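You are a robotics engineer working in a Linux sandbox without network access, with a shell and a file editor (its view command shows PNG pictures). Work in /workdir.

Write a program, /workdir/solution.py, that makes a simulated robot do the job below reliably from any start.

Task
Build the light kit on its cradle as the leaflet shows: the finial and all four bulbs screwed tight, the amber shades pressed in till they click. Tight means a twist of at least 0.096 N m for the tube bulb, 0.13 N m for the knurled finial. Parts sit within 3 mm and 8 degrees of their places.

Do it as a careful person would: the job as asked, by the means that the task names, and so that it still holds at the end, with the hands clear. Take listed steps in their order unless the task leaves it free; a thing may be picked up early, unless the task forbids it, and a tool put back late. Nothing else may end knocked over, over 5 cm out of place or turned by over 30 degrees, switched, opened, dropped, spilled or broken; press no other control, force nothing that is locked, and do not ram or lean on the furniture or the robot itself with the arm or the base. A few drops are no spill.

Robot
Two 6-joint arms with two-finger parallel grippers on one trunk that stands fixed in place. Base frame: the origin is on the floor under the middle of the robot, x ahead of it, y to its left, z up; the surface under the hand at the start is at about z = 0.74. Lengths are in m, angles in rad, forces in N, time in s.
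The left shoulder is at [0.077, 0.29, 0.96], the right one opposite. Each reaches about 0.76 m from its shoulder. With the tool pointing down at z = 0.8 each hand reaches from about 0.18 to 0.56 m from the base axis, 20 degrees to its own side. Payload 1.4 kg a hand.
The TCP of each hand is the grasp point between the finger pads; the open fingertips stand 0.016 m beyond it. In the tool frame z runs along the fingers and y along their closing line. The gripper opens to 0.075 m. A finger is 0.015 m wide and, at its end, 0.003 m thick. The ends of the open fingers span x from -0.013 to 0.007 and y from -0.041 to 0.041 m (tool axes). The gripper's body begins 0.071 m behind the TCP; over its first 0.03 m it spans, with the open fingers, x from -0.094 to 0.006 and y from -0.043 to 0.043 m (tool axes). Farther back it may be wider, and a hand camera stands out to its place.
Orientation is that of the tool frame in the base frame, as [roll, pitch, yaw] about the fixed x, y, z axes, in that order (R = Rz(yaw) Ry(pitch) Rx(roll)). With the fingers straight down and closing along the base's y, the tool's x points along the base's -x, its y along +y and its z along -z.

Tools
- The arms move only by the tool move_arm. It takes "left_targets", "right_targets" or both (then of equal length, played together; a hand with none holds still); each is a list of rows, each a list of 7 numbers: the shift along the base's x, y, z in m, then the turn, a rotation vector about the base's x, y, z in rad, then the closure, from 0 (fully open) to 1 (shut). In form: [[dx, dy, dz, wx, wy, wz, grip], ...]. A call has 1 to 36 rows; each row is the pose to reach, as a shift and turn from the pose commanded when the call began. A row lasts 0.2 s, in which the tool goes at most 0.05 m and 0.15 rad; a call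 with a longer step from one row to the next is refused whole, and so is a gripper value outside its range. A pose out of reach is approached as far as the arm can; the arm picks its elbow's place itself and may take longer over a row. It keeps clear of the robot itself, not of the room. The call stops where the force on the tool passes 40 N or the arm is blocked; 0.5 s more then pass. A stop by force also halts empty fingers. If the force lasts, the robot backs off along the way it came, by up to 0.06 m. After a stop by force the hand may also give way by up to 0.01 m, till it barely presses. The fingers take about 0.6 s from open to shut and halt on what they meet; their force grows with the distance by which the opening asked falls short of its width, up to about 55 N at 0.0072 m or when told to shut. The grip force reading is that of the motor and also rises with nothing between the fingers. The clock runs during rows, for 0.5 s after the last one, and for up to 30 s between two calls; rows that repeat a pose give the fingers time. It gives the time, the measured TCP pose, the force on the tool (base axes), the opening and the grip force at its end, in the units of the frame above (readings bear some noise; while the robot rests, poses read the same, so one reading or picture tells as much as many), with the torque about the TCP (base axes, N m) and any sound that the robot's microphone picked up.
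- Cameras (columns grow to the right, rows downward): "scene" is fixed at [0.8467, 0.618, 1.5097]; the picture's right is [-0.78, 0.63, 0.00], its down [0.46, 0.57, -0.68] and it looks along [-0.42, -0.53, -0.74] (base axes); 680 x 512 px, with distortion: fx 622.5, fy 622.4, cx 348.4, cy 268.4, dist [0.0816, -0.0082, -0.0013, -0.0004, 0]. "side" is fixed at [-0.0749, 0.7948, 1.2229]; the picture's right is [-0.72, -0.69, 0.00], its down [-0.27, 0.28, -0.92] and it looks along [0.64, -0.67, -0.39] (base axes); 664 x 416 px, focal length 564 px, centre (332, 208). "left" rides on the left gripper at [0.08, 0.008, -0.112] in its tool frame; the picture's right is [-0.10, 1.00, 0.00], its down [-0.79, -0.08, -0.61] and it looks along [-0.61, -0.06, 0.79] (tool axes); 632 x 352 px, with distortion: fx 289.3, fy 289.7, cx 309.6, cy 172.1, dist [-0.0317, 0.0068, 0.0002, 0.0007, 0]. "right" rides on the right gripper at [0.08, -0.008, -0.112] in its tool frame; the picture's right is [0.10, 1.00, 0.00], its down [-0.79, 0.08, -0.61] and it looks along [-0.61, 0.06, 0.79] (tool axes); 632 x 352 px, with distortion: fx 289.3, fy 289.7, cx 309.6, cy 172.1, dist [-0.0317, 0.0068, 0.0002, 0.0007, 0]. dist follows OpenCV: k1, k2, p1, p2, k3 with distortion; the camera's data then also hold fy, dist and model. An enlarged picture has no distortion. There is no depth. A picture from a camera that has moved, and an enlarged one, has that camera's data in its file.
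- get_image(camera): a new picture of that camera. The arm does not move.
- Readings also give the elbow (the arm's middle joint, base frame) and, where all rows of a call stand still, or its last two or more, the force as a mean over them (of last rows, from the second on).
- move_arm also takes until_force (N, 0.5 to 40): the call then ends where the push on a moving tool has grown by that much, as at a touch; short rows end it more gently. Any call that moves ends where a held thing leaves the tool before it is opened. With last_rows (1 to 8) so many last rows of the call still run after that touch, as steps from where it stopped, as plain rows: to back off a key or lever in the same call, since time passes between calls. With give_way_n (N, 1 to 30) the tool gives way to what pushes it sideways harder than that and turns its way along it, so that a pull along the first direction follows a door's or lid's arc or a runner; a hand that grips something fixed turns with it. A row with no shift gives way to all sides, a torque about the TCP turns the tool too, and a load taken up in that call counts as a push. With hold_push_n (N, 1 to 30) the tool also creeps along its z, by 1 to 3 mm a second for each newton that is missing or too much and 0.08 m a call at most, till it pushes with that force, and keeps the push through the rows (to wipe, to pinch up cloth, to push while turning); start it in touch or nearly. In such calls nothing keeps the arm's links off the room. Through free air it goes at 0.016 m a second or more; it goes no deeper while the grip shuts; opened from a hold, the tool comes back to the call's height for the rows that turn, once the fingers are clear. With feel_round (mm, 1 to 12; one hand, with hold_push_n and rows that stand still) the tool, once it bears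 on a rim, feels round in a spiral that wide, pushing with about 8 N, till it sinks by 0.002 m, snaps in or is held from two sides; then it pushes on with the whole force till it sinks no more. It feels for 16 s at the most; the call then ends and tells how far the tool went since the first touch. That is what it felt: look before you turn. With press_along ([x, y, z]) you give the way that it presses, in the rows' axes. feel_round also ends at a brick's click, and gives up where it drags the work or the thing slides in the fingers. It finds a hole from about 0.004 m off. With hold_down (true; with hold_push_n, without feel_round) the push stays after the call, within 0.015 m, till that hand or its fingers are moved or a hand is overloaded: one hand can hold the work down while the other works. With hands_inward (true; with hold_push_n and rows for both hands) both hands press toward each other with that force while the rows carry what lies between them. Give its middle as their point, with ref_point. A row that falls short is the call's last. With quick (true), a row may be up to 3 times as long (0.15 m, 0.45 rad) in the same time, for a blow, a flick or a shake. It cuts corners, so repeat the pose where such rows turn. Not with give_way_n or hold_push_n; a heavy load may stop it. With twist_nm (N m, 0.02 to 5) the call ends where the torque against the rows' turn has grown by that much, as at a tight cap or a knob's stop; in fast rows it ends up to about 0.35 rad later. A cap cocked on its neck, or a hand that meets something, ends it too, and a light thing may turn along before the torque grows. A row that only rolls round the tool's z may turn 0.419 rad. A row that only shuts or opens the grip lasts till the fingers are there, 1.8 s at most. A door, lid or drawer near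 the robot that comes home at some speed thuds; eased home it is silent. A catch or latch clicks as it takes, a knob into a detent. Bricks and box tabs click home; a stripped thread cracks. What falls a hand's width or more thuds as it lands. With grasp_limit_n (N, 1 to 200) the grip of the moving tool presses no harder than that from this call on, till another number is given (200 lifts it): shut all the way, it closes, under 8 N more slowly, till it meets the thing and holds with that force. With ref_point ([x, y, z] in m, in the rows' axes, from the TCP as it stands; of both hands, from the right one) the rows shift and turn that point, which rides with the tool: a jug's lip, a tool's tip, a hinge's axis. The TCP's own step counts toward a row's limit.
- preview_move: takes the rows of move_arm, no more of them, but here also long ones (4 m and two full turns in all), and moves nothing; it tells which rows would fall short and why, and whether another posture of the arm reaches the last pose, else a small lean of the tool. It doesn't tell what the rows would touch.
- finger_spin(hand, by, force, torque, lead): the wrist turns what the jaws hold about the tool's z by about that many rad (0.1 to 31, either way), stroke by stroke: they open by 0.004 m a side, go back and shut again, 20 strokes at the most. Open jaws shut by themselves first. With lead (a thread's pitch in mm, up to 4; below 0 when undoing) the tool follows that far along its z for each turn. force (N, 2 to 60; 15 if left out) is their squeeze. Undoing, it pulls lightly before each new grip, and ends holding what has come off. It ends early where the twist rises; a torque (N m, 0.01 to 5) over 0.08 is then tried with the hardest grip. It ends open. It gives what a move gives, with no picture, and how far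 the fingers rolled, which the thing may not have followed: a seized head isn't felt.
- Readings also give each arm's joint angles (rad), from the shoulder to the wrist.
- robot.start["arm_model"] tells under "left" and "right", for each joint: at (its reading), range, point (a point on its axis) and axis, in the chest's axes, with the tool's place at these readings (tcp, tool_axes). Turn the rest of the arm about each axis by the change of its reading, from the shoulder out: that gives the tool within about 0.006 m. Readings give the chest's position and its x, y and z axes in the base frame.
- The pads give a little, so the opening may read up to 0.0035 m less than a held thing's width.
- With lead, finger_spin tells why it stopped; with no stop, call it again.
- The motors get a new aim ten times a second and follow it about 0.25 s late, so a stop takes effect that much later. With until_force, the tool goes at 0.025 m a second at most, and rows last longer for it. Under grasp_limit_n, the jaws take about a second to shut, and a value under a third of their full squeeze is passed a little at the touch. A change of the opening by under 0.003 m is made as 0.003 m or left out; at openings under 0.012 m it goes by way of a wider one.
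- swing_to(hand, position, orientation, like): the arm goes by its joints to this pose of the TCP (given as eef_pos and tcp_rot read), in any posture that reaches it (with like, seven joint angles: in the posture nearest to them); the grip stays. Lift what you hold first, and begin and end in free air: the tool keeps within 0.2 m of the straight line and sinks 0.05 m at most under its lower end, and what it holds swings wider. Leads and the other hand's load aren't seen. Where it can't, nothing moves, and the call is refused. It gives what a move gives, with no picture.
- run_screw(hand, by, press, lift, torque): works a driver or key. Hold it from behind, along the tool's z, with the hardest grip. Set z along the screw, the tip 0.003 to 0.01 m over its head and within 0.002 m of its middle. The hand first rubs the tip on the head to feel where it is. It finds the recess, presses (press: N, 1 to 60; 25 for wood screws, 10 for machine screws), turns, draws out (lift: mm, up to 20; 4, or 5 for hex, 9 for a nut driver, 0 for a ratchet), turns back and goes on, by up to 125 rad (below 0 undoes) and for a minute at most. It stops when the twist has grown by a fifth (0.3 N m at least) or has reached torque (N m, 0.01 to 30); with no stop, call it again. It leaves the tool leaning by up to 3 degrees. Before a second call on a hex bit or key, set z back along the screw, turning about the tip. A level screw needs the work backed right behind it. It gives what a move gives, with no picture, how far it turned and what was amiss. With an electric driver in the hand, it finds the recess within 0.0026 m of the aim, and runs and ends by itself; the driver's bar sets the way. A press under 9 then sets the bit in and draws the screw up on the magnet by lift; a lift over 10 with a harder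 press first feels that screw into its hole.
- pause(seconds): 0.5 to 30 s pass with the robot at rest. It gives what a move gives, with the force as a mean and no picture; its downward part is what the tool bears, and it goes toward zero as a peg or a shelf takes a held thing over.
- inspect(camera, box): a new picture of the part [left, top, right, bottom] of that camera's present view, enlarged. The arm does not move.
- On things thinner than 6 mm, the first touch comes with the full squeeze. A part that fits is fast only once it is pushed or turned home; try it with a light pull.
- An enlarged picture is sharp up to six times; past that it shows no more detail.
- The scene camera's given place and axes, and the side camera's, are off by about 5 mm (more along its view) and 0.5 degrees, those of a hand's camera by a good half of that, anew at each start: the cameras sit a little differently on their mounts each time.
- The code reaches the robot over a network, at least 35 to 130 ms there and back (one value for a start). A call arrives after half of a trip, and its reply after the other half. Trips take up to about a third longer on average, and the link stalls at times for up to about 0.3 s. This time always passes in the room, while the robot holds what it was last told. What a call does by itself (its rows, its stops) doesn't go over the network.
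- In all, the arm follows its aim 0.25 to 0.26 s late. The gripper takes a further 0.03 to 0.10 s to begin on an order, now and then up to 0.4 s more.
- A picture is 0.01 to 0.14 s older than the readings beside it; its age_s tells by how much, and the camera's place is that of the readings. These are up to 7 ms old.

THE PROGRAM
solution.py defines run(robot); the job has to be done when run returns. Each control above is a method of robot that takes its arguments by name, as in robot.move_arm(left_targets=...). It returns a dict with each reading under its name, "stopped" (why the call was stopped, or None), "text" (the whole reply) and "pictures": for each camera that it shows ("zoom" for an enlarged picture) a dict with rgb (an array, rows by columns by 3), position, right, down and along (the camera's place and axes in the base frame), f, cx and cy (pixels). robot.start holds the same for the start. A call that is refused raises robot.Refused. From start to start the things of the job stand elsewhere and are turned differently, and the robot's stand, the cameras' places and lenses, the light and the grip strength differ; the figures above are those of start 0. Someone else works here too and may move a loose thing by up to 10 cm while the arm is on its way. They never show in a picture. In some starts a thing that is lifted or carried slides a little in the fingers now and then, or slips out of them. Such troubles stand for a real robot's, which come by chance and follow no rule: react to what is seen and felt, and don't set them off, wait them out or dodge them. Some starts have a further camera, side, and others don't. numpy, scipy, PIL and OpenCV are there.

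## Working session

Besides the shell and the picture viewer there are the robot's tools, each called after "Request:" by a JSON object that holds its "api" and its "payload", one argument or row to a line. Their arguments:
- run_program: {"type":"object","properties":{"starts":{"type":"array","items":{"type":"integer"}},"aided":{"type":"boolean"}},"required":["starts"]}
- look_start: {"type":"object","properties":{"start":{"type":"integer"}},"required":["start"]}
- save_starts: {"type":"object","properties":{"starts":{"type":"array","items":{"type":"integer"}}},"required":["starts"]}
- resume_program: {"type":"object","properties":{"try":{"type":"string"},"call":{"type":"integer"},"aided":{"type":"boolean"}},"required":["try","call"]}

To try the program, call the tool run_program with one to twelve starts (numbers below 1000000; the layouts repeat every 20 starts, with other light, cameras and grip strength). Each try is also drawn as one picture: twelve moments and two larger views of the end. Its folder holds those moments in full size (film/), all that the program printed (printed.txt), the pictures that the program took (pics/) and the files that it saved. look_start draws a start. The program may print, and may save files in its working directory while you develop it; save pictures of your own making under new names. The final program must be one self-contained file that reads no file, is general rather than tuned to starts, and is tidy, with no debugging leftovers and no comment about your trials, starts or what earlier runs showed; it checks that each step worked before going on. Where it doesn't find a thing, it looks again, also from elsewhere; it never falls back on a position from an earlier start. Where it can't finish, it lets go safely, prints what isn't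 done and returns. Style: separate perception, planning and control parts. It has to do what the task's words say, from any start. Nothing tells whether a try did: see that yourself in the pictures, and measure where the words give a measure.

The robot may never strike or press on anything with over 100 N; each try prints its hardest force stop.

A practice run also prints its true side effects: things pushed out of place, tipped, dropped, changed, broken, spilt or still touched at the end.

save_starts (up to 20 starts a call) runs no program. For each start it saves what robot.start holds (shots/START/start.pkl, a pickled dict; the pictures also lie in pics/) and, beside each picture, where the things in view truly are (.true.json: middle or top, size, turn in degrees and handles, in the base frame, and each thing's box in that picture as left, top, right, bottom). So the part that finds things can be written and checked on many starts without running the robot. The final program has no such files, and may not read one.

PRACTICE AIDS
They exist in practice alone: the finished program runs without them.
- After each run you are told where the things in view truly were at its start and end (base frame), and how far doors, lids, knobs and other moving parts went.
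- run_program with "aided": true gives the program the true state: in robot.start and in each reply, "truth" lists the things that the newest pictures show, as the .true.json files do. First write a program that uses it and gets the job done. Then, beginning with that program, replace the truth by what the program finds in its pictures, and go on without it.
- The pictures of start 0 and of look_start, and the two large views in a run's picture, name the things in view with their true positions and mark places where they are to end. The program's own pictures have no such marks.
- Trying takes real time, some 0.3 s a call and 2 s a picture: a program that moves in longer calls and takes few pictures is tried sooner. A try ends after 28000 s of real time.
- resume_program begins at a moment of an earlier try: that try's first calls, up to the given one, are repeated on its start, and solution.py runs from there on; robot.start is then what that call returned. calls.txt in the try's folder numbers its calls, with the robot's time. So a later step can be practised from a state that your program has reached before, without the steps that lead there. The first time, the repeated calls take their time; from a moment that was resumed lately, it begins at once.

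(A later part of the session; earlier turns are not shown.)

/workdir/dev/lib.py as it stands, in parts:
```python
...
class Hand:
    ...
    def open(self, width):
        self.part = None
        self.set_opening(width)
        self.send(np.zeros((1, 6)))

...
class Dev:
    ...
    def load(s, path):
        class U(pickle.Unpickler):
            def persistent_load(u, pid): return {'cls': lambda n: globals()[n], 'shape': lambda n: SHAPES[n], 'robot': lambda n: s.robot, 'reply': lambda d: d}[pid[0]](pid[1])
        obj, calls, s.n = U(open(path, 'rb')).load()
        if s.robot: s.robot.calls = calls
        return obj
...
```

```bash
cd /workdir; cat dev/s2_models.py; cat dev/devkit.py; cat dev/cfg_drop2.py; cat dev/build.py
```

```text
# ============================================================================
# Models of the things
# ============================================================================

COLOURS = {name: np.array(rgb, float) for name, rgb in dict(
    cream=(235, 230, 185), white=(240, 240, 228), black=(50, 50, 45), brass=(225, 175, 65),
    wood=(165, 115, 60), amber=(200, 125, 40), board=(62, 86, 115), table=(235, 208, 145),
    hole=(70, 65, 45), grey=(170, 165, 145), rim=(330, 260, 90)).items()}


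class Shape:
    """A solid of revolution about z.

    Each row is (radius, height, colour) in mm; the rows go from below up the
    outside, and a row's colour holds until the next row. A clear shape lets light
    through, a shiny one mirrors its surroundings, and a rounded one has no creases.
    """

    def __init__(self, *rows, clear=False, shiny=False, rounded=False, ends_alike=False):
        self.clear, self.shiny, self.ends_alike = clear, shiny, ends_alike
        self.paint = np.array([COLOURS[row[2]] for row in rows[:-1]])
        profile = np.array([row[:2] for row in rows], float) * MM
        self.r, self.z = profile.T
        step = np.diff(profile, axis=0)
        self.normal = unit(step[:, ::-1] * (1, -1))
        self.rise = np.where(np.abs(step[:, 1]) < 1e-5, 1e-5, step[:, 1])
        self.slope = step[:, 0] / self.rise
        self.radius, self.height = self.r.max(), self.z.max()
        self.flat = self.height < self.radius
        before, after = np.roll(self.normal, 1, axis=0), self.normal
        self.crease = ((before * after).sum(1) < np.cos(36 * DEG)) & (not rounded) | \
                      (np.roll(self.paint, 1, axis=0) != self.paint).any(1)

    def lowest(self, at):
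        """The height of its lowest point at a pose, or at each of a stack of poses."""
        upward = at[..., 2, 2, None]
        return at[..., 2, 3] + (self.z * upward - self.r * np.sqrt(np.maximum(1 - upward ** 2, 0))).min(-1)

    def resting(self, spot, tilt, direction=0.0):
        """Its pose with its middle over a spot on the ground, and its top tilted toward a direction."""
        axes = turn(direction * UP) @ turn([0, tilt, 0])
        return pose(axes, spot - axes[:, 2] * (1, 1, 0) * self.height / 2 - UP * self.lowest(pose(axes)))

    def contour(self, eye, spacing):
        """Points and tangents of the outline and the creases, as seen from the point eye."""
        far, bearing = np.hypot(*eye[:2]), np.arctan2(eye[1], eye[0])
        out = []
        for i, (nr, nz) in enumerate(self.normal):
            r, z = self.r[i], self.z[i]
            if r > MM:
                count = max(10, int(2 * np.pi * r / spacing))
                a = np.arange(count) * 2 * np.pi / count
                seen = [n[0] * (far * np.cos(a) - r) + n[1] * (eye[2] - z) > 0 for n in self.normal[[i - 1, i]]]
                a = a[seen[0] | seen[1] if self.crease[i] else seen[0] ^ seen[1]] + bearing
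                c, s = np.cos(a), np.sin(a)
                out.append(np.c_[r * c, r * s, z + 0 * a, -s, c, 0 * a, i + 0 * a])
            grazing = (r - nz * (eye[2] - z) / nr) / far if nr > 0.05 else 2
            if abs(grazing) < 1:
                dr, dz = self.r[i + 1] - r, self.z[i + 1] - z
                count = max(1, round(np.hypot(dr, dz) / spacing))
                f = (np.arange(count) + 0.5) / count
                for a in bearing + np.arccos(grazing) * np.array([-1, 1]):
                    way = np.array([dr * np.cos(a), dr * np.sin(a), dz])
                    points = (r * np.cos(a), r * np.sin(a), z) + f[:, None] * way
                    out.append(np.c_[points, np.tile(unit(way), (count, 1)), i + f])
        out = np.vstack(out)
        self.last = out[:, 6]  # DEV
        return out[:, :3], out[:, 3:6]

    def crossings(self, eye, rays):
        """Distance at which each ray enters through each band of the profile (inf: it doesn't)."""
        r_eye = self.r[:-1] + self.slope * (eye[2] - self.z[:-1])
        widen = rays[:, 2:] * self.slope
        a = (rays[:, :2] ** 2).sum(1)[:, None] - widen ** 2
        b = (rays[:, :2] @ eye[:2])[:, None] - r_eye * widen
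        disc = b * b - a * (eye[:2] @ eye[:2] - r_eye ** 2)
        t = (-b - np.sign(self.rise) * np.sqrt(np.abs(disc))) / a
        share = (eye[2] + t * rays[:, 2:] - self.z[:-1]) / self.rise
        return np.where((disc > 0) & (share >= 0) & (share <= 1) & (t > 0), t, np.inf)


SHAPES = dict(
    cap=Shape((4.5, 0, "cream"), (28, 0, "grey"), (28, 8, "cream"), (23, 12.3, "cream"), (12, 13.8, "cream"),
              (4.5, 14, "hole"), (4.5, 0, None)),
    neck=Shape((4.5, 0, "black"), (9, 0, "black"), (9, 22, "black"), (4.5, 22, "black"), (4.5, 0, None),
               ends_alike=True),
    finial=Shape((0, 0, "brass"), (9.2, 0, "brass"), (11, 2.5, "brass"), (11, 14, "brass"), (9.5, 17, "brass"),
                 (5, 20, "brass"), (6.2, 24, "brass"), (3.9, 29.1, "brass"), (0, 30.9, None),
                 shiny=True, rounded=True),
    cup=Shape((10.9, 0, "brass"), (29, 0, "brass"), (29, 12.8, "brass"), (27.6, 12.8, "brass"), (27.6, 2, "brass"),
              (10.9, 2, "brass"), (10.9, 0, None)),
    sleeve=Shape((10.7, 0, "white"), (13, 0, "white"), (13, 34, "white"), (10.7, 34, "grey"), (10.7, 0, None),
                 ends_alike=True),
    bulb=Shape((0, 0, "grey"), (7, 0, "grey"), (7, 14, "white"), (9.6, 18.5, "white"), (14.5, 25.5, "white"),
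               (16, 31.4, "white"), (16, 62.2, "white"), (14.5, 69.2, "white"), (9.2, 74.6, "white"),
               (5, 76.2, "white"), (0, 76.4, None)),
    shade=Shape((24.2, 0, "amber"), (25.3, 0, "amber"), (25.3, 11.5, "amber"), (29.4, 21.5, "amber"),
                (29.4, 100, "rim"), (26.5, 100, "amber"), (26.5, 21.5, "amber"), (24.2, 11.5, "amber"),
                (24.2, 0, None), clear=True),
    holder=Shape((7.7, 0, "wood"), (14, 0, "wood"), (14, 18, "wood"), (7.7, 18, "wood"), (7.7, 0, None)),
    peg=Shape((0, 0, "wood"), (8.8, 0, "wood"), (8.8, 7, "wood"), (0, 7, None)),
    pin=Shape((0, 0, "wood"), (3.7, 0, "wood"), (3.7, 9, "wood"), (0, 9, None)),
    body=Shape((0, 0, "cream"), (57, 0, "cream"), (57, 3.8, "cream"), (56, 5, "cream"), (56, 32, "cream"),
               (53, 42, "cream"), (47.7, 46.5, "cream"), (42, 49.8, "cream"), (25, 51.5, "cream"), (0, 52, None)),
    stud=Shape((0, 52, "brass"), (3.9, 52, "brass"), (3.9, 95.8, "brass"), (1.7, 97.5, "brass"), (0, 97.5, None), rounded=True),
    socket=Shape((0, 0, "wood"), (12, 0, "wood"), (12, 42, "cream"), (21, 42, "grey"), (21, 46, "cream"),
                 (10, 46, "black"), (10, 81.6, "black"), (8.9, 83.8, "black"), (7.8, 83.8, "brass"),
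                 (7.8, 65.5, "brass"), (0, 65.5, None)),
)
PARTS = dict(cap=1, neck=1, finial=1, cup=4, sleeve=4, bulb=4, shade=4)
STANDS = dict(bulb="holder", sleeve="peg", neck="pin")      # what keeps a part upright on the board
HOLDER_FLOOR = 3 * MM

# The kit's own frame lies on the board under the stud; x points away from the board's lettering.
SOCKET_SPOTS = 0.105 * np.sqrt(0.5) * np.array([[1, -1, 0], [1, 1, 0], [-1, -1, 0], [-1, 1, 0]])
BOARD = np.array([[-0.195, -0.359], [0.124, -0.359], [0.124, 0.359], [-0.195, 0.359]])
GROUND = BOARD.min(0) - (0.025, 0.05), BOARD.max(0) + (0.015, 0.08)    # free table; the leaflet stands behind it
TABLE = -9 * MM

# A finger, in tool axes, with y counted outward from its gripping face.
FINGER_BLOCKS = [np.array(block) * MM for block in (
    [(x, y, z) for x, z, thick in ((7, 16, 3), (-9, 16, 3), (7, -16, 9), (-36, -16, 9)) for y in (0, thick)],
    [(x, y, z) for x, z, thick in ((7, -16, 9), (-36, -16, 9), (7, -52, 25), (-70, -52, 25),
                                   (7, -70, 26), (-94, -70, 26)) for y in (0, thick)])]
PALM_BLOCK = np.array(list(itertools.product((-94, 7), (-50, 50), (-101, -63)))) * MM
# Its straight edges that the hand camera sees: two ends, and a point on the finger's side of the edge.
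FINGER_EDGES = np.array([[(5.6, 3.67, 10.2), (5.7, 7.82, -12.5), (0, 2, -10)],
                         [(5.9, 10.8, -19.6), (5.7, 23.5, -49.5), (0, 5, -30)],
                         [(-7.8, -0.28, 12.7), (-41.4, 1.31, -24.2), (0, 4, -20)],
                         [(6.51, 0.87, 13.7), (6.65, 2.43, 14.34), (0, 2, 0)]]) * MM


def on_finger(points, side, opening):
    return points * (1, side, 1) + (0, side * opening / 2, 0)


class Linkage:
    """The six joints of an arm, in the base frame: a swing, three parallel hinges, and two at the wrist."""
    JOINTS = [0, 1, 3, 4, 5, 6]
    WEIGHTS = (15.0, 10.0, 4.0, 8.0)    # N: upper arm, forearm, wrist, hand
    STIFFNESS = np.array([80.0, 80.0, 80.0, 10.0, 10.0, 10.0])  # N m per rad

    def __init__(self, model, chest):
        self.rest, self.range = (np.array(model[key], float)[self.JOINTS] for key in ("at", "range"))
        self.points = carry(chest, np.array(model["point"])[self.JOINTS])
        self.axes = unit(np.array(model["axis"], float)[self.JOINTS]) @ chest[:3, :3].T
        self.home = chest @ pose(nearest_rotation(np.array(model["tool_axes"]).T), model["tcp"])
        self.wrist = self.points[5] + self.axes[5] * ((self.points[4] - self.points[5]) @ self.axes[5])

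    def forward(self, angles):
        """The tool's pose, and a point and the direction of each joint's axis."""
        T, points, axes = np.eye(4), [], []
        for point, axis, angle in zip(self.points, self.axes, angles - self.rest):
            points.append(carry(T, point))
            axes.append(T[:3, :3] @ axis)
            T = T @ hinge(point, axis * angle)
        return T @ self.home, np.array(points), np.array(axes)

    def loads(self, angles):
        """The torque that the arm's own weight puts on each joint."""
        tool, p, axes = self.forward(angles)
        centres = np.array([(p[1] + p[2]) / 2, (p[2] + p[3]) / 2, p[4], carry(tool, (-0.044, 0, -0.11))])
        moments = np.cross(centres - p[:, None], -UP) * np.array(self.WEIGHTS)[:, None]
        borne = np.array([1, 2, 3, 5]) >= np.arange(6)[:, None]
        return ((moments * borne[..., None]).sum(1) * axes).sum(1)

    def torques(self, angles, force):
        """The torque that a force on the tool puts on each joint."""
        tool, p, axes = self.forward(angles)
        return (np.cross(tool[:3, 3] - p, force) * axes).sum(1)

    def inverse(self, tools):
        """Joint angles for a stack of tool poses, and how far the elbow is bent (0: out of reach)."""
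        p, a = self.points, self.axes
        motion = tools @ inv(self.home)
        swing = angle_about(a[0], self.wrist - p[0], carry(motion, self.wrist) - p[0])
        motion = hinge(p[0], -swing[:, None] * a[0]) @ motion
        finger_way = motion[:, :3, :3] @ a[5]
        pitch = angle_about(a[1], a[5], finger_way)
        tilt = turn(pitch[:, None] * a[1])
        side = angle_about(tilt @ a[4], tilt @ a[5], finger_way)
        roll = angle_about(finger_way, tilt @ a[4], motion[:, :3, :3] @ a[4])
        span = carry(motion, self.wrist) - tilt @ (self.wrist - p[3]) - p[1]
        upper, fore = p[2] - p[1], p[3] - p[2]
        bend = np.arccos(np.clip((norm(span) ** 2 - upper @ upper - fore @ fore) / (2 * norm(upper) * norm(fore)), -1, 1))
        elbow = bend - angle_about(a[1], upper, fore)
        lift = angle_about(a[1], upper + turn(elbow[:, None] * a[1]) @ fore, span)
        return self.rest + np.c_[swing, lift, elbow, pitch - lift - elbow, side, roll], bend
import pickle, os, sys, time, json
np.set_printoptions(precision=2, suppress=True, linewidth=170)
class Proxy:
    def __init__(s, robot): s._r = robot; s.start = robot.start; s.Refused = robot.Refused; s.calls = 0; s.truth = dict(robot.start).get('truth'); s.time = robot.start['time']
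    def __getattr__(s, name):
        f = getattr(s._r, name)
        def call(**kw):
            r = f(**kw); s.calls += 1
            if r.get('truth') is not None: s.truth = r['truth']
            s.time = r.get('time', s.time)
            return r
        return call
class Dev:
    robot = None; n = 0; verbose = 1; images = True; log = []
    def wrap(s, robot): s.robot = Proxy(robot); return s.robot
    def say(s, *a, **k): print('[%d %.0fs]' % (s.robot.calls, s.robot.time), *a, flush=True, **k)
    stop_after = None; resume = None
    skip = False
    def missing(s, job):
        s.say('missing', job.scene.missing())
        if s.skip:
            for kind in job.scene.missing():
                print('Setback SKIP', kind); s.robot.get_image(camera='scene')
                PARTS[kind] -= 1; job.todo.remove([p for p in job.todo if p.kind == kind][-1])
            if s.skip == job.todo[0].name: pass
    def lifted(s, job): pass
    def setback(s, job): s.robot.get_image(camera='scene'); s.save(job, 'setback')
    def enough(s, job): return s.stop_after and s.stop_after not in [p.name for p in job.todo]
    def plan(s, part, goal, p): s.say('PLAN', s.describe(part, goal, p))
    def describe(s, part, goal, p):
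        ends = [p.hold.tool(T, spin) for T, spin in ((part.pose, p.take_spin), (goal.home, p.put_spin))]
        return '%s %s %s%s c%.2f h%.0f l%.0f b%.0f %s %s' % (goal.name + (str((goal.foot * 1000).round()) + str(goal.home[:3, 2].round(1)) if goal.name == 'board' else ''), p.arm.name, (part.foot[:2] * 1000).round(), '' if part.axis[2] > .99 else part.axis.round(2), p.cost, p.hold.height * 1000, p.hold.lean / DEG, p.hold.setback * 1000,
            ' '.join('%.0f/%.0f' % (yaw_of(T) / DEG, np.arctan2(-T[2, 0], -T[2, 2]) / DEG) for T in ends), (np.array(p.sweep) / DEG).round())
    def run(s, robot):
        robot = s.wrap(robot); out = sys.stdout; sys.stdout = open('log.txt', 'w', buffering=1)
        try:
            if s.resume:
                start = os.getcwd().split('_start')[-1]
                job = s.load(s.resume.replace('#', start))
            else: job = Job(robot)
            job.work()
        except Exception:
            import traceback; print('Setback CRASH', traceback.format_exc())
        finally:
            sys.stdout = out; L = open('log.txt').read().split('\n')
            print('%d calls %.0f s;' % (robot.calls, robot.time), sum(l.startswith('Done') for l in L), 'done;', *[l[8:70] + ';' for l in L if 'Setback' in l and 'injected' not in l][:8], L[-2][:100])
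    def looked(s, scene, arm, sights, confirmed, part=None):
        s.n += 1
        allm = np.concatenate([[0.], *confirmed.values()])
        low = ['%s%.2f' % (getattr(b, 'kind', 'tool'), np.mean(m)) for b, m in confirmed.items() if len(m) >= 15 and np.mean(m) < 0.25 and getattr(b, 'kind', '') in PARTS and not b.mounted]
        if s.verbose and (low or s.verbose > 1): s.say('look', s.n, arm.name, '%d pts %.2f' % (len(allm), allm.mean()), *low)
        with open('looks.pkl', 'ab') as f:
            pickle.dump(dict(n=s.n, arm=arm.name, calls=[g.view.call for g in sights], cam=arm.camera.pose, board=scene.board.pose, things=[(t.kind, t.pose, t.parent is not None, t.support) for t in scene.things], hands=[(a.tool.pose, a.opening) for a in scene.arms.values()], part=scene.things.index(part) if part in scene.things else None), f)
        if not s.images: return
        ims = []
        for g in sights:
            v = g.view; v.pose = g.camera.pose; o = g.predict(v); im = v.rgb.astype(np.uint8).copy()
            for p in o.pixels: cv2.circle(im, tuple(np.round(p * 16).astype(int).tolist()), 14, (255, 0, 0), -1, cv2.LINE_AA, 4)
            ims.append(cv2.resize(im, (632, 352)))
        cv2.imwrite('look%03d.jpg' % s.n, np.hstack(ims)[:, :, ::-1], [cv2.IMWRITE_JPEG_QUALITY, 88])
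    def moved(s, hand, rows, options):
        r = hand.reply; h = hand.name
        if s.verbose > 1 or r['stopped'] or 'reach' in r['text'] or 'heard' in r:
            extra = [l for l in r['text'].split('\n') if not l.startswith(('left_', 'right_', 'time', 'chest', 'left joints', 'right joints'))]
            s.say(h[0], len(rows), 'rows', hand.pose[:3, 3] * 1000, 'F', np.array(r[h + '_contact_force']), 'T', np.array(r[h + '_ft_torque']), 'w %.1f g %.0f' % (r[h + '_grip_width'] * 1000, r[h + '_gripper_force']), options or '', *[e[:150] for e in extra])
    def snapped(s, shift, doubt):
        m = shift @ np.linalg.solve(doubt + 4 * np.eye(2), shift)
        if m > 6: s.say('SURPRISE %.0f' % m, shift, np.sqrt(doubt.diagonal()))
    def sought(s, part, scores, slight, motions):
        if scores.max() > scores[slight].max() + 0.03: s.say('JUMP', part.kind, '%.2f>%.2f' % (scores.max(), scores[slight].max()), gap(part.pose, motions[scores.argmax()] @ part.pose) * 1000)
    def tell(s, tag, part):
        s.say(tag, '#%d' % s.n, part.kind, (part.foot * 1000).round(1), 'tilt', (part.axis[:2] / DEG).round(1) if part.upright else part.axis, 'sup %.2f' % part.support)
    def save(s, obj, tag=''):
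        class P(pickle.Pickler):
            def persistent_id(p, o):
                if isinstance(o, type) and globals().get(o.__name__) is o: return ('cls', o.__name__)
                if isinstance(o, Shape): return ('shape', [k for k, v in SHAPES.items() if v is o][0])
                if o is s.robot: return ('robot', '')
                if isinstance(o, dict) and 'pictures' in o and 'text' in o: return ('reply', {k: v for k, v in o.items() if k != 'pictures'})
        with open('ck%04d.pkl' % s.robot.calls, 'wb') as f: P(f).dump((obj, s.robot.calls, s.n))
        s.say('checkpoint', tag)
    def load(s, path):
        class U(pickle.Unpickler):
            def persistent_load(u, pid): return {'cls': lambda n: globals()[n], 'shape': lambda n: SHAPES[n], 'robot': lambda n: s.robot, 'reply': lambda d: d}[pid[0]](pid[1])
        obj, calls, s.n = U(open(path, 'rb')).load()
        if s.robot: s.robot.calls = calls
        return obj
DEV = Dev()
def nominal(scene):
    c = np.array([.523, .16]); parts = {}
    def add(k, x, y, z=0.):
        t = scene.add(k, pose(p=(x - c[0], y - c[1], z)), spread((1, 1, .1), .1)); parts.setdefault(k, []).append(t)
    add('cap', .383, .16); add('neck', .383, .228); add('pin', .383, .228); add('finial', .383, .092)
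    for x in (.503, .593):
        for y in (-.11, -.02): add('cup', x, y)
    for y in (.296, .354, .412, .47): add('sleeve', .413, y); add('peg', .413, y)
    for y in (.035, -.028, -.091, -.154): add('bulb', .413, y, .003); add('holder', .413, y)
    for x in (.498, .593):
        for y in (.335, .43): add('shade', x, y)
    return parts
START=int(os.getcwd().split('_start')[-1]); RNG=np.random.default_rng(START)
CHANCE=globals().get('CHANCE') or dict(cap=.7,neck=.5,finial=.5,cup=.4,sleeve=.3,bulb=.3,shade=.3); DEV.left=None; DEV.tried=set()
_attach=Scene.attach
def attach(sc,arm,part,height):
    _attach(sc,arm,part,height); name=DEV.job.todo[0].name; DEV.left=None
    if name not in DEV.tried:
        DEV.tried.add(name)
        if RNG.random()<CHANCE.get(part.kind,0): DEV.left=RNG.uniform(.015,.22)
Scene.attach=attach
_send=Hand.send
def send(hand,shifts,**o):
    if DEV.left is not None and hand.part and 'until_force' not in o:
        way=np.cumsum(norm(np.diff(np.vstack([np.zeros(3),np.array(shifts)[:,:3]]),axis=0)))
        if way[-1]>DEV.left:
            n=int(np.argmax(way>DEV.left)); DEV.left=None; hand.set_opening(open_width(hand.part.kind))
            DEV.say('DROP',DEV.job.todo[0].name,((hand.part.foot+shifts[n][:3])*1000).round())
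            rows=[[*map(float,s),1.0 if k<n else hand.closure] for k,s in enumerate(shifts[:n+4])]
            hand.reply=hand.robot.move_arm(**{hand.name+'_targets':rows}); hand.scene.read(hand.reply); hand.load=hand.FREE
            DEV.say('heard',hand.heard); raise Setback('injected')
        DEV.left-=way[-1]
    if 'until_force' in o and hand.part: DEV.left=None
    return _send(hand,shifts,**o)
Hand.send=send
_work=Job.work
def work(self):
    DEV.job=self; self.ATTEMPTS=5; failed=[]
    if 'ONLY' in globals(): self.todo=[p for p in self.todo if p.kind in ONLY]
    while self.todo:
        _work(self)
        if self.todo:
            p=self.todo.pop(0); failed.append(p.name); self.setbacks=0; self.scene.lost=[]; self.robot.get_image(camera='scene'); DEV.say('GIVE UP',p.name)
            for t in self.scene.loose(p.kind):
                if not t.upright: t.mounted=True
            if p.kind in self.scene.missing(): PARTS[p.kind]-=1
            if p.kind in ('cap','neck'): self.todo=[q for q in self.todo if q.kind not in ('neck','finial')]
            if p.kind=='cup': self.todo=[q for q in self.todo if q.name not in (p.name[:-3]+'sleeve',p.name[:-3]+'shade')]
    print('failed',failed)
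Job.work=work
Job.screw_down=Job.press_home=lambda s,p:None
import glob,sys,re,os
os.chdir(os.path.dirname(os.path.abspath(__file__)))
def build(extra=None,final=False,out='../solution.py'):
    src=''.join(open(f).read() for f in sorted(glob.glob('s[0-9]_*.py')))
    if final: src=''.join(l for l in src.splitlines(True) if not l.rstrip().endswith('# DEV'))
    for e in extra or []: src+='\n\n'+open(e).read()
    open(out,'w').write(src.rstrip()+'\n')
if __name__=='__main__':
    a=sys.argv[1:]
    build(['devkit.py'],out='lib.py')
    if a==['final']: build(final=True)
    elif a: build(['devkit.py']+[x for x in a if x!='dev'])
```

```bash
cd /workdir; grep -H "reach" runs/027_*/log.txt runs/028_*/log.txt | cut -c1-330 | sed 's/runs\///' | head -70
```

```text
027_start40/log.txt:[1057 1461s] l 17 rows [ 65.9  175.54 258.29] F [-0.9 -0.6 -0.9] T [-0.02 -0.04  0.  ] w 58.2 g 43  left hand out of reach, approached as far as the arm can: row 6 (row 6: the arm can't take that pose from this posture; short by 0.003 m and 0.0 rad)
027_start41/log.txt:[391 478s] l 16 rows [  58.71 -171.44  147.71] F [-2.   1.2 -0.6] T [-0.06 -0.04  0.02] w 56.6 g 17  left hand out of reach, approached as far as the arm can: row 5 (row 5: the arm is stretched; short by 0.022 m and 0.0 rad)
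027_start44/log.txt:[356 485s] l 16 rows [  63.34 -179.08  145.77] F [-0.3  1.5 -1.2] T [ 0.02 -0.05  0.01] w 56.9 g 14  left hand out of reach, approached as far as the arm can: row 4 (row 4: the arm is stretched; short by 0.005 m and 0.0 rad)
027_start45/log.txt:[385 493s] r 24 rows [  47.14 -274.01   98.45] F [ 0.2 -0.1 -0.4] T [-0.01  0.01  0.01] w 56.8 g 16  right hand out of reach, approached as far as the arm can: row 11 (row 11: the arm can't take that pose from this posture; short by 0.003 m and 0.14 r
027_start49/log.txt:[364 459s] l 16 rows [  63.36 -177.44  149.19] F [-1.3  0.  -0.9] T [ 0.01 -0.03  0.02] w 56.9 g 14  left hand out of reach, approached as far as the arm can: row 4 (row 4: the arm is stretched; short by 0.007 m and 0.0 rad)
027_start50/log.txt:[406 497s] l 16 rows [  61.78 -177.66  181.54] F [-1.6  1.   0.6] T [ 0.   -0.01  0.01] w 56.8 g 15  left hand out of reach, approached as far as the arm can: row 5 (row 5: the arm is stretched; short by 0.01 m and 0.0 rad)
027_start50/log.txt:[1130 1457s] l 17 rows [ 73.67 177.53 251.24] F [-0.3 -0.3 -1.4] T [-0.06 -0.03  0.05] w 58.0 g 41  left hand out of reach, approached as far as the arm can: row 6 (row 6: the arm can't take that pose from this posture; short by 0.022 m and 0.0 rad)
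028_start60/log.txt:[743 889s] l 17 rows [ 65.54 175.28 258.17] F [-2.4  0.5 -0.8] T [-0.01 -0.05 -0.01] w 58.1 g 43  left hand out of reach, approached as far as the arm can: row 6 (row 6: the arm can't take that pose from this posture; short by 0.005 m and 0.0 rad)
028_start61/log.txt:[289 316s] l 16 rows [  59.36 -174.96  141.26] F [-1.9  0.5 -0.4] T [-0.02 -0.01  0.  ] w 56.8 g 15  left hand out of reach, approached as far as the arm can: row 5 (row 5: the arm is stretched; short by 0.028 m and 0.0 rad)
028_start61/log.txt:[664 782s] r 24 rows [ -32.01 -133.42  238.71] F [ 0.6 -0.8  0.3] T [-0.02  0.02  0.  ] w 30.8 g 16  right hand out of reach, approached as far as the arm can: row 19 (row 19: the arm can't take that pose from this posture; short by 0.006 m and 0.052 
028_start61/log.txt:[665 783s] r 15 rows [ -35.4  -134.57  218.47] F [-1.7 -0.3 -0.8] T [ 0.03  0.03 -0.04] w 30.8 g 16  right hand out of reach, approached as far as the arm can: row 1 (row 1: the arm can't take that pose from this posture; short by 0.01 m and 0.087 rad
028_start62/log.txt:[219 237s] l 5 rows [  -8.2  -183.72  182.74] F [-5.   4.  -4.3] T [-0.09 -0.15  0.01] w 41.4 g 0  left hand out of reach, approached as far as the arm can: row 4 (row 4: the arm can't take that pose from this posture; short by 0.004 m and 0.0 rad)
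028_start62/log.txt:[296 331s] r 13 rows [  60.53 -271.54  111.82] F [-1.1 -0.4 -0.2] T [-0.02  0.02 -0.02] w 57.1 g 16  right hand out of reach, approached as far as the arm can: row 3 (row 3: the arm can't take that pose from this posture; short by 0.006 m and 0.0 rad)
028_start62/log.txt:[371 410s] l 16 rows [  64.09 -177.64  176.43] F [-1.2  0.1 -1.4] T [ 0.02 -0.04  0.  ] w 56.8 g 15  left hand out of reach, approached as far as the arm can: row 5 (row 5: the arm is stretched; short by 0.008 m and 0.0 rad)
028_start62/log.txt:Setback: no sleeve is within reach
028_start62/log.txt:Setback: no sleeve is within reach
028_start62/log.txt:Setback: no sleeve is within reach
028_start62/log.txt:Setback: no sleeve is within reach
028_start62/log.txt:Setback: no sleeve is within reach
028_start63/log.txt:Setback: no cap is within reach
028_start63/log.txt:[645 717s] l 5 rows [  -4.06 -187.71  222.27] F [-1.3  0.6 -0.3] T [-0.02 -0.01 -0.01] w 45.9 g 0  left hand out of reach, approached as far as the arm can: row 3 (row 3: the arm can't take that pose from this posture; short by 0.005 m and 0.0 rad)
028_start63/log.txt:[791 928s] l 19 rows [ -22.15 -205.88   88.42] F [ 1.2 -1.1  0.1] T [-0.03  0.06  0.02] w 30.7 g 16  left hand out of reach, approached as far as the arm can: row 5 (row 5: the arm can't take that pose from this posture; short by 0.007 m and 0.105 rad
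028_start64/log.txt:[191 235s] r 23 rows [-102.09  -65.12  155.74] F [-1.1 -0.5 -1.2] T [0.03 0.01 0.  ] w 20.3 g 58  right hand out of reach, approached as far as the arm can: row 12 (row 12: the arm can't take that pose from this posture; short by 0.01 m and 0.105 r
028_start64/log.txt:Setback: no sleeve is within reach
028_start64/log.txt:Setback: no sleeve is within reach
028_start64/log.txt:Setback: no sleeve is within reach
028_start64/log.txt:Setback: no sleeve is within reach
028_start65/log.txt:Setback: no neck is within reach
028_start66/log.txt:[702 808s] r 24 rows [ -12.76 -134.11  229.27] F [ 0.9 -0.2 -0.7] T [0.04 0.04 0.01] w 31.0 g 17  right hand out of reach, approached as far as the arm can: row 16 (row 16: the arm can't take that pose from this posture; short by 0.009 m and 0.122 
028_start66/log.txt:[703 808s] r 15 rows [ -13.6  -134.41  222.94] F [0.6 0.7 0.3] T [0.02 0.01 0.01] w 31.0 g 17  right hand out of reach, approached as far as the arm can: row 1 (row 1: the arm can't take that pose from this posture; short by 0.009 m and 0.105 ra
028_start66/log.txt:[721 829s] r 3 rows [-78.43  69.54 118.36] F [ 0.8  0.9 -0.2] T [0.01 0.02 0.03] w 45.8 g 0  right hand out of reach, approached as far as the arm can: row 2 (row 2: the arm is stretched; short by 0.012 m and 0.0 rad)
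028_start66/log.txt:[724 831s] r 24 rows [-77.92  71.14 137.08] F [-0.6 -1.2  1.2] T [ 0.    0.04 -0.01] w 45.8 g 0  right hand out of reach, approached as far as the arm can: row 1 (row 1: the arm is stretched; short by 0.007 m and 0.0 rad)
028_start66/log.txt:[746 854s] l 1 rows [ 75.06 -75.04 236.22] F [0.6 0.3 1.6] T [ 0.16  0.38 -0.01] w 57.1 g 41  left hand out of reach, approached as far as the arm can: row 1 (row 1: the arm would meet the other arm; short by 0.006 m and 0.0 rad)
028_start66/log.txt:[747 855s] l 1 rows [ 75.06 -75.04 236.12] F [-0.2  0.1  1.9] T [ 0.17  0.39 -0.01] w 57.1 g 41  left hand out of reach, approached as far as the arm can: row 1 (row 1: the arm would meet the other arm; short by 0.007 m and 0.0 rad)
028_start66/log.txt:[748 856s] l 1 rows [ 75.06 -74.84 236.01] F [ 0.3 -0.5  0.9] T [0.18 0.37 0.  ] w 57.1 g 40  left hand out of reach, approached as far as the arm can: row 1 (row 1: the arm would meet the other arm; short by 0.006 m and 0.0 rad)
028_start66/log.txt:[749 857s] l 1 rows [ 75.06 -74.84 236.01] F [0.3 0.  2.4] T [0.18 0.39 0.03] w 57.1 g 41  left hand out of reach, approached as far as the arm can: row 1 (row 1: the arm would meet the other arm; short by 0.007 m and 0.0 rad)
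028_start66/log.txt:[750 858s] l 1 rows [ 74.95 -74.84 235.9 ] F [-0.1  0.   2.4] T [0.17 0.43 0.01] w 57.1 g 41  left hand out of reach, approached as far as the arm can: row 1 (row 1: the arm would meet the other arm; short by 0.006 m and 0.0 rad)
028_start66/log.txt:[792 897s] l 8 rows [ 72.34 -73.49 230.96] F [-0.1 -0.8 -0.4] T [ 0.01  0.01 -0.03] w 57.4 g 41 {'until_force': 4} left hand out of reach, approached as far as the arm can: row 2 (row 2: the arm would meet the other arm; short by 0.012 m and 0.0 rad) stopped in row 2 (left hand): the force on the tool ch
028_start66/log.txt:[839 936s] l 6 rows [ 69.57 -72.74 197.05] F [ 0.1  0.  -1.1] T [ 0.   -0.08 -0.01] w 57.1 g 40 {'until_force': 4} left hand out of reach, approached as far as the arm can: row 3 (row 3: the arm would meet the other arm; short by 0.005 m and 0.0 rad) stopped in row 3 (left hand): the force on the tool ch
028_start66/log.txt:[873 972s] l 23 rows [ 37.81  -4.38 263.02] F [ 0.6 -0.3 -0.2] T [-0.02 -0.03 -0.01] w 57.1 g 41  left hand out of reach, approached as far as the arm can: row 20 (row 20: the arm would meet the other arm; short by 0.011 m and 0.017 rad)
028_start66/log.txt:[876 973s] l 7 rows [ 36.82  -6.08 262.17] F [-0.5 -0.1 -1.2] T [ 0.03 -0.03  0.01] w 57.1 g 41  left hand out of reach, approached as far as the arm can: row 1 (row 1: the arm would meet the other arm; short by 0.008 m and 0.017 rad)
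028_start66/log.txt:[919 1014s] l 8 rows [ 77.34 -75.17 194.22] F [ 0.6 -0.3 -0.7] T [0.01 0.03 0.  ] w 57.1 g 40 {'until_force': 4} left hand out of reach, approached as far as the arm can: row 6 (row 6: the arm would meet the other arm; short by 0.014 m and 0.0 rad)
028_start66/log.txt:[921 1017s] l 6 rows [ 78.17 -75.05 190.09] F [ 0.6  0.9 -1.1] T [0.03 0.06 0.02] w 57.1 g 41 {'until_force': 4} left hand out of reach, approached as far as the arm can: row 4 (row 4: the arm would meet the other arm; short by 0.008 m and 0.0 rad)
028_start66/log.txt:[923 1020s] l 6 rows [ 77.35 -74.12 188.04] F [ 1.1 -0.1 -1.2] T [ 0.05  0.01 -0.03] w 57.1 g 41 {'until_force': 4} left hand out of reach, approached as far as the arm can: row 4 (row 4: the arm would meet the other arm; short by 0.014 m and 0.0 rad)
028_start66/log.txt:[925 1022s] l 5 rows [ 76.64 -73.91 189.16] F [ 1.1 -1.   0.3] T [ 0.03  0.13 -0.05] w 57.1 g 41 {'until_force': 4} left hand out of reach, approached as far as the arm can: row 3 (row 3: the arm would meet the other arm; short by 0.005 m and 0.0 rad)
028_start66/log.txt:[934 1030s] l 8 rows [ 75.62 -74.98 194.75] F [ 0.6  0.  -0.5] T [-0.01  0.07 -0.04] w 57.1 g 40 {'until_force': 4} left hand out of reach, approached as far as the arm can: row 5 (row 5: the arm would meet the other arm; short by 0.004 m and 0.0 rad)
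028_start66/log.txt:[936 1033s] l 6 rows [ 75.27 -74.6  193.25] F [-0.2  0.  -0.3] T [ 0.02  0.03 -0.05] w 57.1 g 41 {'until_force': 4} left hand out of reach, approached as far as the arm can: row 4 (row 4: the arm would meet the other arm; short by 0.012 m and 0.0 rad)
028_start66/log.txt:[938 1036s] l 6 rows [ 75.75 -75.17 194.55] F [-0.8 -0.9 -0.9] T [ 0.01  0.   -0.04] w 57.1 g 40 {'until_force': 4} left hand out of reach, approached as far as the arm can: row 4 (row 4: the arm would meet the other arm; short by 0.012 m and 0.0 rad)
028_start66/log.txt:[949 1045s] l 8 rows [ 77.97 -75.45 189.  ] F [-0.2  0.6 -1.1] T [-0.01  0.02 -0.01] w 57.1 g 40 {'until_force': 4} left hand out of reach, approached as far as the arm can: row 5 (row 5: the arm would meet the other arm; short by 0.005 m and 0.0 rad)
028_start66/log.txt:[951 1048s] l 6 rows [ 77.08 -74.69 190.67] F [ 1.7 -0.4 -1.2] T [-0.02  0.03 -0.03] w 57.1 g 40 {'until_force': 4} left hand out of reach, approached as far as the arm can: row 4 (row 4: the arm would meet the other arm; short by 0.012 m and 0.0 rad)
028_start66/log.txt:[961 1056s] l 8 rows [ 73.35 -73.64 196.27] F [ 0.1  1.3 -1. ] T [ 0.03  0.   -0.02] w 57.1 g 40 {'until_force': 4} left hand out of reach, approached as far as the arm can: row 5 (row 5: the arm would meet the other arm; short by 0.009 m and 0.0 rad)
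028_start66/log.txt:[963 1059s] l 6 rows [ 68.82 -72.37 197.62] F [-0.2  0.6 -2.3] T [-0.02 -0.04 -0.03] w 57.1 g 41 {'until_force': 4} left hand out of reach, approached as far as the arm can: row 4 (row 4: the arm would meet the other arm; short by 0.01 m and 0.0 rad) stopped in row 4 (left hand): the force on the tool ch
028_start66/log.txt:[964 1060s] l 5 rows [ 71.08 -71.66 188.96] F [ 0.3  0.5 -1. ] T [ 0.07  0.14 -0.19] w 57.1 g 41 {'until_force': 4} left hand out of reach, approached as far as the arm can: row 2 (row 2: the arm would meet the other arm; short by 0.006 m and 0.0 rad)
028_start66/log.txt:[975 1070s] l 8 rows [ 75.81 -74.93 183.39] F [ 1.8 -0.6 -0.4] T [ 0.04  0.02 -0.01] w 57.1 g 40 {'until_force': 4} left hand out of reach, approached as far as the arm can: row 5 (row 5: the arm would meet the other arm; short by 0.005 m and 0.0 rad)
028_start66/log.txt:[977 1072s] l 5 rows [ 75.28 -74.93 181.54] F [ 0.1  0.3 -0.5] T [-0.01  0.02 -0.03] w 57.1 g 41 {'until_force': 4} left hand out of reach, approached as far as the arm can: row 3 (row 3: the arm would meet the other arm; short by 0.007 m and 0.0 rad)
028_start66/log.txt:[1015 1111s] l 7 rows [ 74.81 -74.34 181.38] F [-0.2  0.9 -1.5] T [ 0.05  0.02 -0.01] w 57.8 g 41 {'until_force': 4} left hand out of reach, approached as far as the arm can: row 5 (row 5: the arm would meet the other arm; short by 0.01 m and 0.0 rad)
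028_start66/log.txt:[1017 1113s] l 5 rows [ 75.55 -74.73 179.7 ] F [ 0.5  0.4 -1.1] T [ 0.01 -0.01 -0.02] w 57.8 g 41 {'until_force': 4} left hand out of reach, approached as far as the arm can: row 4 (row 4: the arm would meet the other arm; short by 0.012 m and 0.0 rad)
028_start66/log.txt:[1027 1122s] l 8 rows [ 73.68 -73.33 185.12] F [-0.2  0.2 -1. ] T [-0.03  0.01  0.03] w 57.8 g 41 {'until_force': 4} left hand out of reach, approached as far as the arm can: row 6 (row 6: the arm would meet the other arm; short by 0.007 m and 0.0 rad)
028_start66/log.txt:[1029 1125s] l 5 rows [ 74.23 -74.08 181.23] F [-0.3  0.  -1.8] T [0.04 0.03 0.02] w 57.8 g 40 {'until_force': 4} left hand out of reach, approached as far as the arm can: row 3 (row 3: the arm would meet the other arm; short by 0.003 m and 0.0 rad)
028_start66/log.txt:[1031 1127s] l 5 rows [ 73.95 -73.5  181.43] F [ 0.3 -0.8 -0.3] T [ 0.02 -0.01  0.  ] w 57.8 g 41 {'until_force': 4} left hand out of reach, approached as far as the arm can: row 3 (row 3: the arm would meet the other arm; short by 0.006 m and 0.0 rad)
028_start66/log.txt:[1040 1135s] l 7 rows [ 73.85 -73.85 183.77] F [ 0.5  0.5 -0.7] T [0.   0.02 0.03] w 57.8 g 41 {'until_force': 4} left hand out of reach, approached as far as the arm can: row 5 (row 5: the arm would meet the other arm; short by 0.006 m and 0.0 rad)
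028_start66/log.txt:[1042 1138s] l 5 rows [ 74.58 -73.57 182.47] F [-0.1  0.4 -0.9] T [ 0.01  0.04 -0.02] w 57.8 g 40 {'until_force': 4} left hand out of reach, approached as far as the arm can: row 3 (row 3: the arm would meet the other arm; short by 0.005 m and 0.0 rad)
028_start66/log.txt:[1054 1148s] l 8 rows [ 71.87 -71.35 184.54] F [ 0.3 -0.9 -0.6] T [-0.02  0.01 -0.01] w 57.8 g 41 {'until_force': 4} left hand out of reach, approached as far as the arm can: row 6 (row 6: the arm would meet the other arm; short by 0.011 m and 0.0 rad)
028_start66/log.txt:[1056 1151s] l 5 rows [ 71.92 -71.59 183.76] F [ 0.5  0.2 -0.4] T [ 0.03  0.04 -0.02] w 57.8 g 40 {'until_force': 4} left hand out of reach, approached as far as the arm can: row 3 (row 3: the arm would meet the other arm; short by 0.004 m and 0.0 rad)
028_start66/log.txt:[1058 1153s] l 5 rows [ 73.34 -72.23 182.99] F [ 0.2  0.  -1.4] T [ 0.03 -0.01  0.  ] w 57.8 g 41 {'until_force': 4} left hand out of reach, approached as far as the arm can: row 3 (row 3: the arm would meet the other arm; short by 0.005 m and 0.0 rad)
028_start66/log.txt:[1068 1162s] l 8 rows [ 74.44 -73.93 176.57] F [-0.1  0.6 -0.2] T [0.01 0.02 0.02] w 57.8 g 41 {'until_force': 4} left hand out of reach, approached as far as the arm can: row 6 (row 6: the arm would meet the other arm; short by 0.012 m and 0.0 rad)
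028_start66/log.txt:[1070 1164s] l 5 rows [ 75.39 -73.66 175.41] F [ 0.6 -0.1 -1. ] T [ 0.01  0.02 -0.03] w 57.8 g 41 {'until_force': 4} left hand out of reach, approached as far as the arm can: row 3 (row 3: the arm would meet the other arm; short by 0.004 m and 0.0 rad)
028_start66/log.txt:[1072 1166s] l 4 rows [ 75.38 -74.23 177.82] F [ 0.6  0.3 -1.6] T [-0.03  0.04 -0.01] w 57.8 g 40 {'until_force': 4} left hand out of reach, approached as far as the arm can: row 3 (row 3: the arm would meet the other arm; short by 0.012 m and 0.0 rad)
028_start66/log.txt:[1157 1253s] l 5 rows [ 67.91 176.06 264.59] F [-0.2 -0.1  0.1] T [0.   0.01 0.02] w 73.2 g 0  left hand out of reach, approached as far as the arm can: row 1 (row 1: the arm can't take that pose from this posture; short by 0.004 m and 0.0 rad)
028_start67/log.txt:Setback: no finial is within reach
```

```bash
cd /workdir; sed -n '660,668p' runs/028_start61/calls.txt | cut -c1-200; grep -n -B6 "^\[664 " runs/028_start61/log.txt | cut -c1-170;  grep -n -B5 "^\[702 " runs/028_start66/log.txt | cut -c1-170; grep -n -B5 "^\[385 " runs/027_start45/log.txt | cut -c1-170; grep -n -B4 "^\[191 " runs/028_start64/log.txt | cut -c1-170; cat dev/dry.py; cat dev/t42.py | head -30
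```

```text
660 775.5 s move_arm
661 777.1 s move_arm
662 777.2 s get_image
663 777.4 s inspect
664 782.1 s move_arm
665 782.9 s move_arm
666 783.0 s get_image
667 783.3 s inspect
668 788.4 s move_arm
343-[647 755s] seen #158 bulb [ -12.1 -190.    14.6] tilt [-0.   -1.    0.03] sup 0.54
344-[647 755s] PLAN near left bulb right [ -12. -190.][-0.   -1.    0.03] c6.29 h35 l55 b9 -90/-34 55/55 [35. 70.]
345-[652 767s] seen #159 bulb [ -12.6 -191.1   14.4] tilt [-0.   -1.    0.02] sup 0.76
346-[655 770s] seen #160 bulb [ -12.7 -191.2   14.4] tilt [-0.   -1.    0.02] sup 0.70
347-[655 770s] line [ 0.67 -1.42  1.82  2.7  -6.72  0.17]
348-[663 777s] held #161 bulb [ -16.2 -191.8   52.8] tilt [ 0.   -1.    0.02] sup 0.49
349:[664 782s] r 24 rows [ -32.01 -133.42  238.71] F [ 0.6 -0.8  0.3] T [-0.02  0.02  0.  ] w 30.8 g 16  right hand out of reach, approached as far as the arm can: row 19
390-[692 795s] seen #166 bulb [ -22.3 -188.    16. ] tilt [ 0.   -1.   -0.02] sup 0.74
391-[696 799s] seen #167 bulb [ -22.2 -188.    16. ] tilt [ 0.   -1.   -0.01] sup 0.76
392-[696 799s] line [  1.8    0.07  -0.14  -3.67 -10.16  -0.84]
393-[700 803s] JUMP bulb 0.21>0.17 [  -0.05   -0.81   -5.39 -104.71   -0.6     1.3 ]
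394-[701 803s] held #168 bulb [ -24.  -188.5   42.5] tilt [-0.   -0.99  0.1 ] sup 0.48
395:[702 808s] r 24 rows [ -12.76 -134.11  229.27] F [ 0.9 -0.2 -0.7] T [0.04 0.04 0.01] w 31.0 g 17  right hand out of reach, approached as far as the arm can: row 16 (r
176-[372 462s] PLAN board[   5. -265.   29.][0. 1. 0.] right [  71. -270.][ 0.  0. -1.] c3.10 h5 l-135 b13 32/45 -90/-45 [-180. -165.]
177-[375 481s] seen #89 cup [  71.3 -269.8   12.8] tilt [-0.  0. -1.] sup 0.63
178-[379 484s] seen #90 cup [  71.5 -269.8   12.8] tilt [ 0.  0. -1.] sup 0.68
179-[379 484s] line [-0.32  0.45 -0.99 -3.97  1.86 -1.43]
180-[384 489s] held #91 cup [  68.3 -271.3   39.9] tilt [-0.02 -0.01 -1.  ] sup 0.59
181:[385 493s] r 24 rows [  47.14 -274.01   98.45] F [ 0.2 -0.1 -0.4] T [-0.01  0.01  0.01] w 56.8 g 16  right hand out of reach, approached as far as the arm can: row 11
165-[185 227s] seen #61 finial [-141.8 -107.5   10.8] tilt [-0.87  0.5   0.01] sup 0.94
166-[185 227s] line [ -0.64  -2.35  -7.67 -15.28   2.27  -5.56]
167-[189 231s] JUMP finial 0.38>0.33 [  0.17  -0.09   5.61 -17.1  -30.42   0.56]
168-[190 231s] held #62 finial [-142.2 -108.6   42.9] tilt [-0.87  0.49 -0.  ] sup 0.65
169:[191 235s] r 23 rows [-102.09  -65.12  155.74] F [-1.1 -0.5 -1.2] T [0.03 0.01 0.  ] w 20.3 g 58  right hand out of reach, approached as far as the arm can: row 12 (r
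from lib import *
import time
class R: pass
def fresh(st):
    r=R(); r.start=pickle.load(open(f'../shots/{st}/start.pkl','rb'))
    sc=Scene(r); sc.base.put(pose(p=(-.523,-.16,-.749)),Scene.FIXED)
    for k,p in KIT: sc.add(k,pose(p=p),Scene.FIXED).mounted=True
    nominal(sc); return sc
def fill(sc,place,active,say=True):
    hops=[]
    for _ in range(4):
        t=time.time(); f=plan_supply(sc,place,active,3*MM) or plan_supply(sc,place,active,MM)
        if not f: return hops+['NONE %.0fs'%(time.time()-t)],active
        part,goal,p=f; active=p.arm; hops.append(DEV.describe(*f)+' %.1fs'%(time.time()-t))
        part.put(goal.home,Scene.FIXED)
        if goal is place:
            part.mounted=True; place.part=part
            if place.kind in THREADS or place.kind=='shade': hops.append('work '+DEV.describe(part,place,plan_work(sc,place,active,3*MM)).split(' c')[-1])
            break
    return hops,active
if __name__=='__main__':
  for st in map(int,sys.argv[1:]):
    sc=fresh(st); active=sc.arms['left']
    for place in leaflet():
        hops,active=fill(sc,place,active); print(' | '.join(hops))
from dry import *
sc=fresh(0); active=sc.arms['left']
im=np.full((760,480,3),255,np.uint8); P=lambda p:(int(250+p[0]*1000),int(380-p[1]*1000))
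cv2.rectangle(im,P(BOARD[0]),P(BOARD[2]),(200,160,120),1)
for t in sc.things: cv2.circle(im,P(t.foot),int(t.shape.radius*1000),(150,150,150),1)
for place in leaflet():
    for _ in range(3):
        part,goal,p=plan_supply(sc,place,active,3*MM) or plan_supply(sc,place,active,MM); active=arm=p.arm
        part.put(shifted(part.pose,UP*.036),Scene.FIXED); start=p.hold.tool(part.pose,p.take_spin)
        end=p.hold.tool(goal.at(goal.entries[0]+.03),p.sweep[1] if goal is place and place.kind in THREADS else p.put_spin)
        keep=arm.tool.pose; arm.tool.pose=start; t=time.time()
        pts=np.vstack([hand_points(2*part.shape.radius),carry(inv(start),part.points)]); rel=Relief(sc.without(part),.015)
        via=lifting_pose(arm,part,end,pts,rel); r=plan_carrying(arm,part,end,pts,rel); dt=time.time()-t
        f=carry(r@inv(start),part.foot); col=tuple(map(int,np.random.default_rng(len(place.kind)*7+ord(place.kind[1])).integers(0,220,3)))
        for a,b in zip(f,f[1:]): cv2.line(im,P(a),P(b),col,1 if a[2]<.06 else 2)
        cv2.circle(im,P(carry(via@inv(start),part.foot)),4,col,-1)
        print(goal.name,arm.name,(part.foot[:2]*1000).round(),'via',((via-start)[:2,3]*1000).round(),'low %.0f top %.0f'%(f[:61,2].max()*1000,f[:,2].max()*1000),'room %.2f'%joint_room(arm,r).min(),len(pace(r,.03,.12)),'%.1fs'%dt)
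        part.put(goal.home,Scene.FIXED)
        if goal is place: part.mounted=True; place.part=part; break
cv2.imwrite('../tmp/a.png',im)
```

```bash
cd /workdir; python3 - <<'E'
import pickle,numpy as np
np.set_printoptions(precision=3,suppress=True)
s=pickle.load(open('shots/0/start.pkl','rb'))
for k,v in s['arm_model']['left'].items(): print(k,np.array(v) if k!='note' else v)
E
```

```text
at [0.52  0.232 0.    1.534 1.374 1.566 0.516]
range [[-2.583  3.019]
 [-1.536  2.059]
 [ 0.     0.   ]
 [ 0.035  3.054]
 [-1.536  1.536]
 [ 0.035  3.107]
 [-2.059  2.059]]
point [[ 0.06   0.3   -0.041]
 [ 0.077  0.29   0.   ]
 [ 0.077  0.29   0.   ]
 [ 0.13   0.26   0.257]
 [ 0.349  0.135  0.268]
 [ 0.383  0.115  0.194]
 [ 0.349  0.135  0.159]]
axis [[ 0.     0.    -1.   ]
 [ 0.497  0.868  0.   ]
 [ 0.     0.     0.   ]
 [ 0.497  0.868  0.   ]
 [ 0.497  0.868  0.   ]
 [ 0.868 -0.497  0.001]
 [ 0.001  0.004  1.   ]]
slides [False False False False False False False]
tcp [0.305 0.134 0.028]
tool_axes [[-1.     0.004  0.001]
 [ 0.004  1.    -0.004]
 [-0.001 -0.004 -1.   ]]
```

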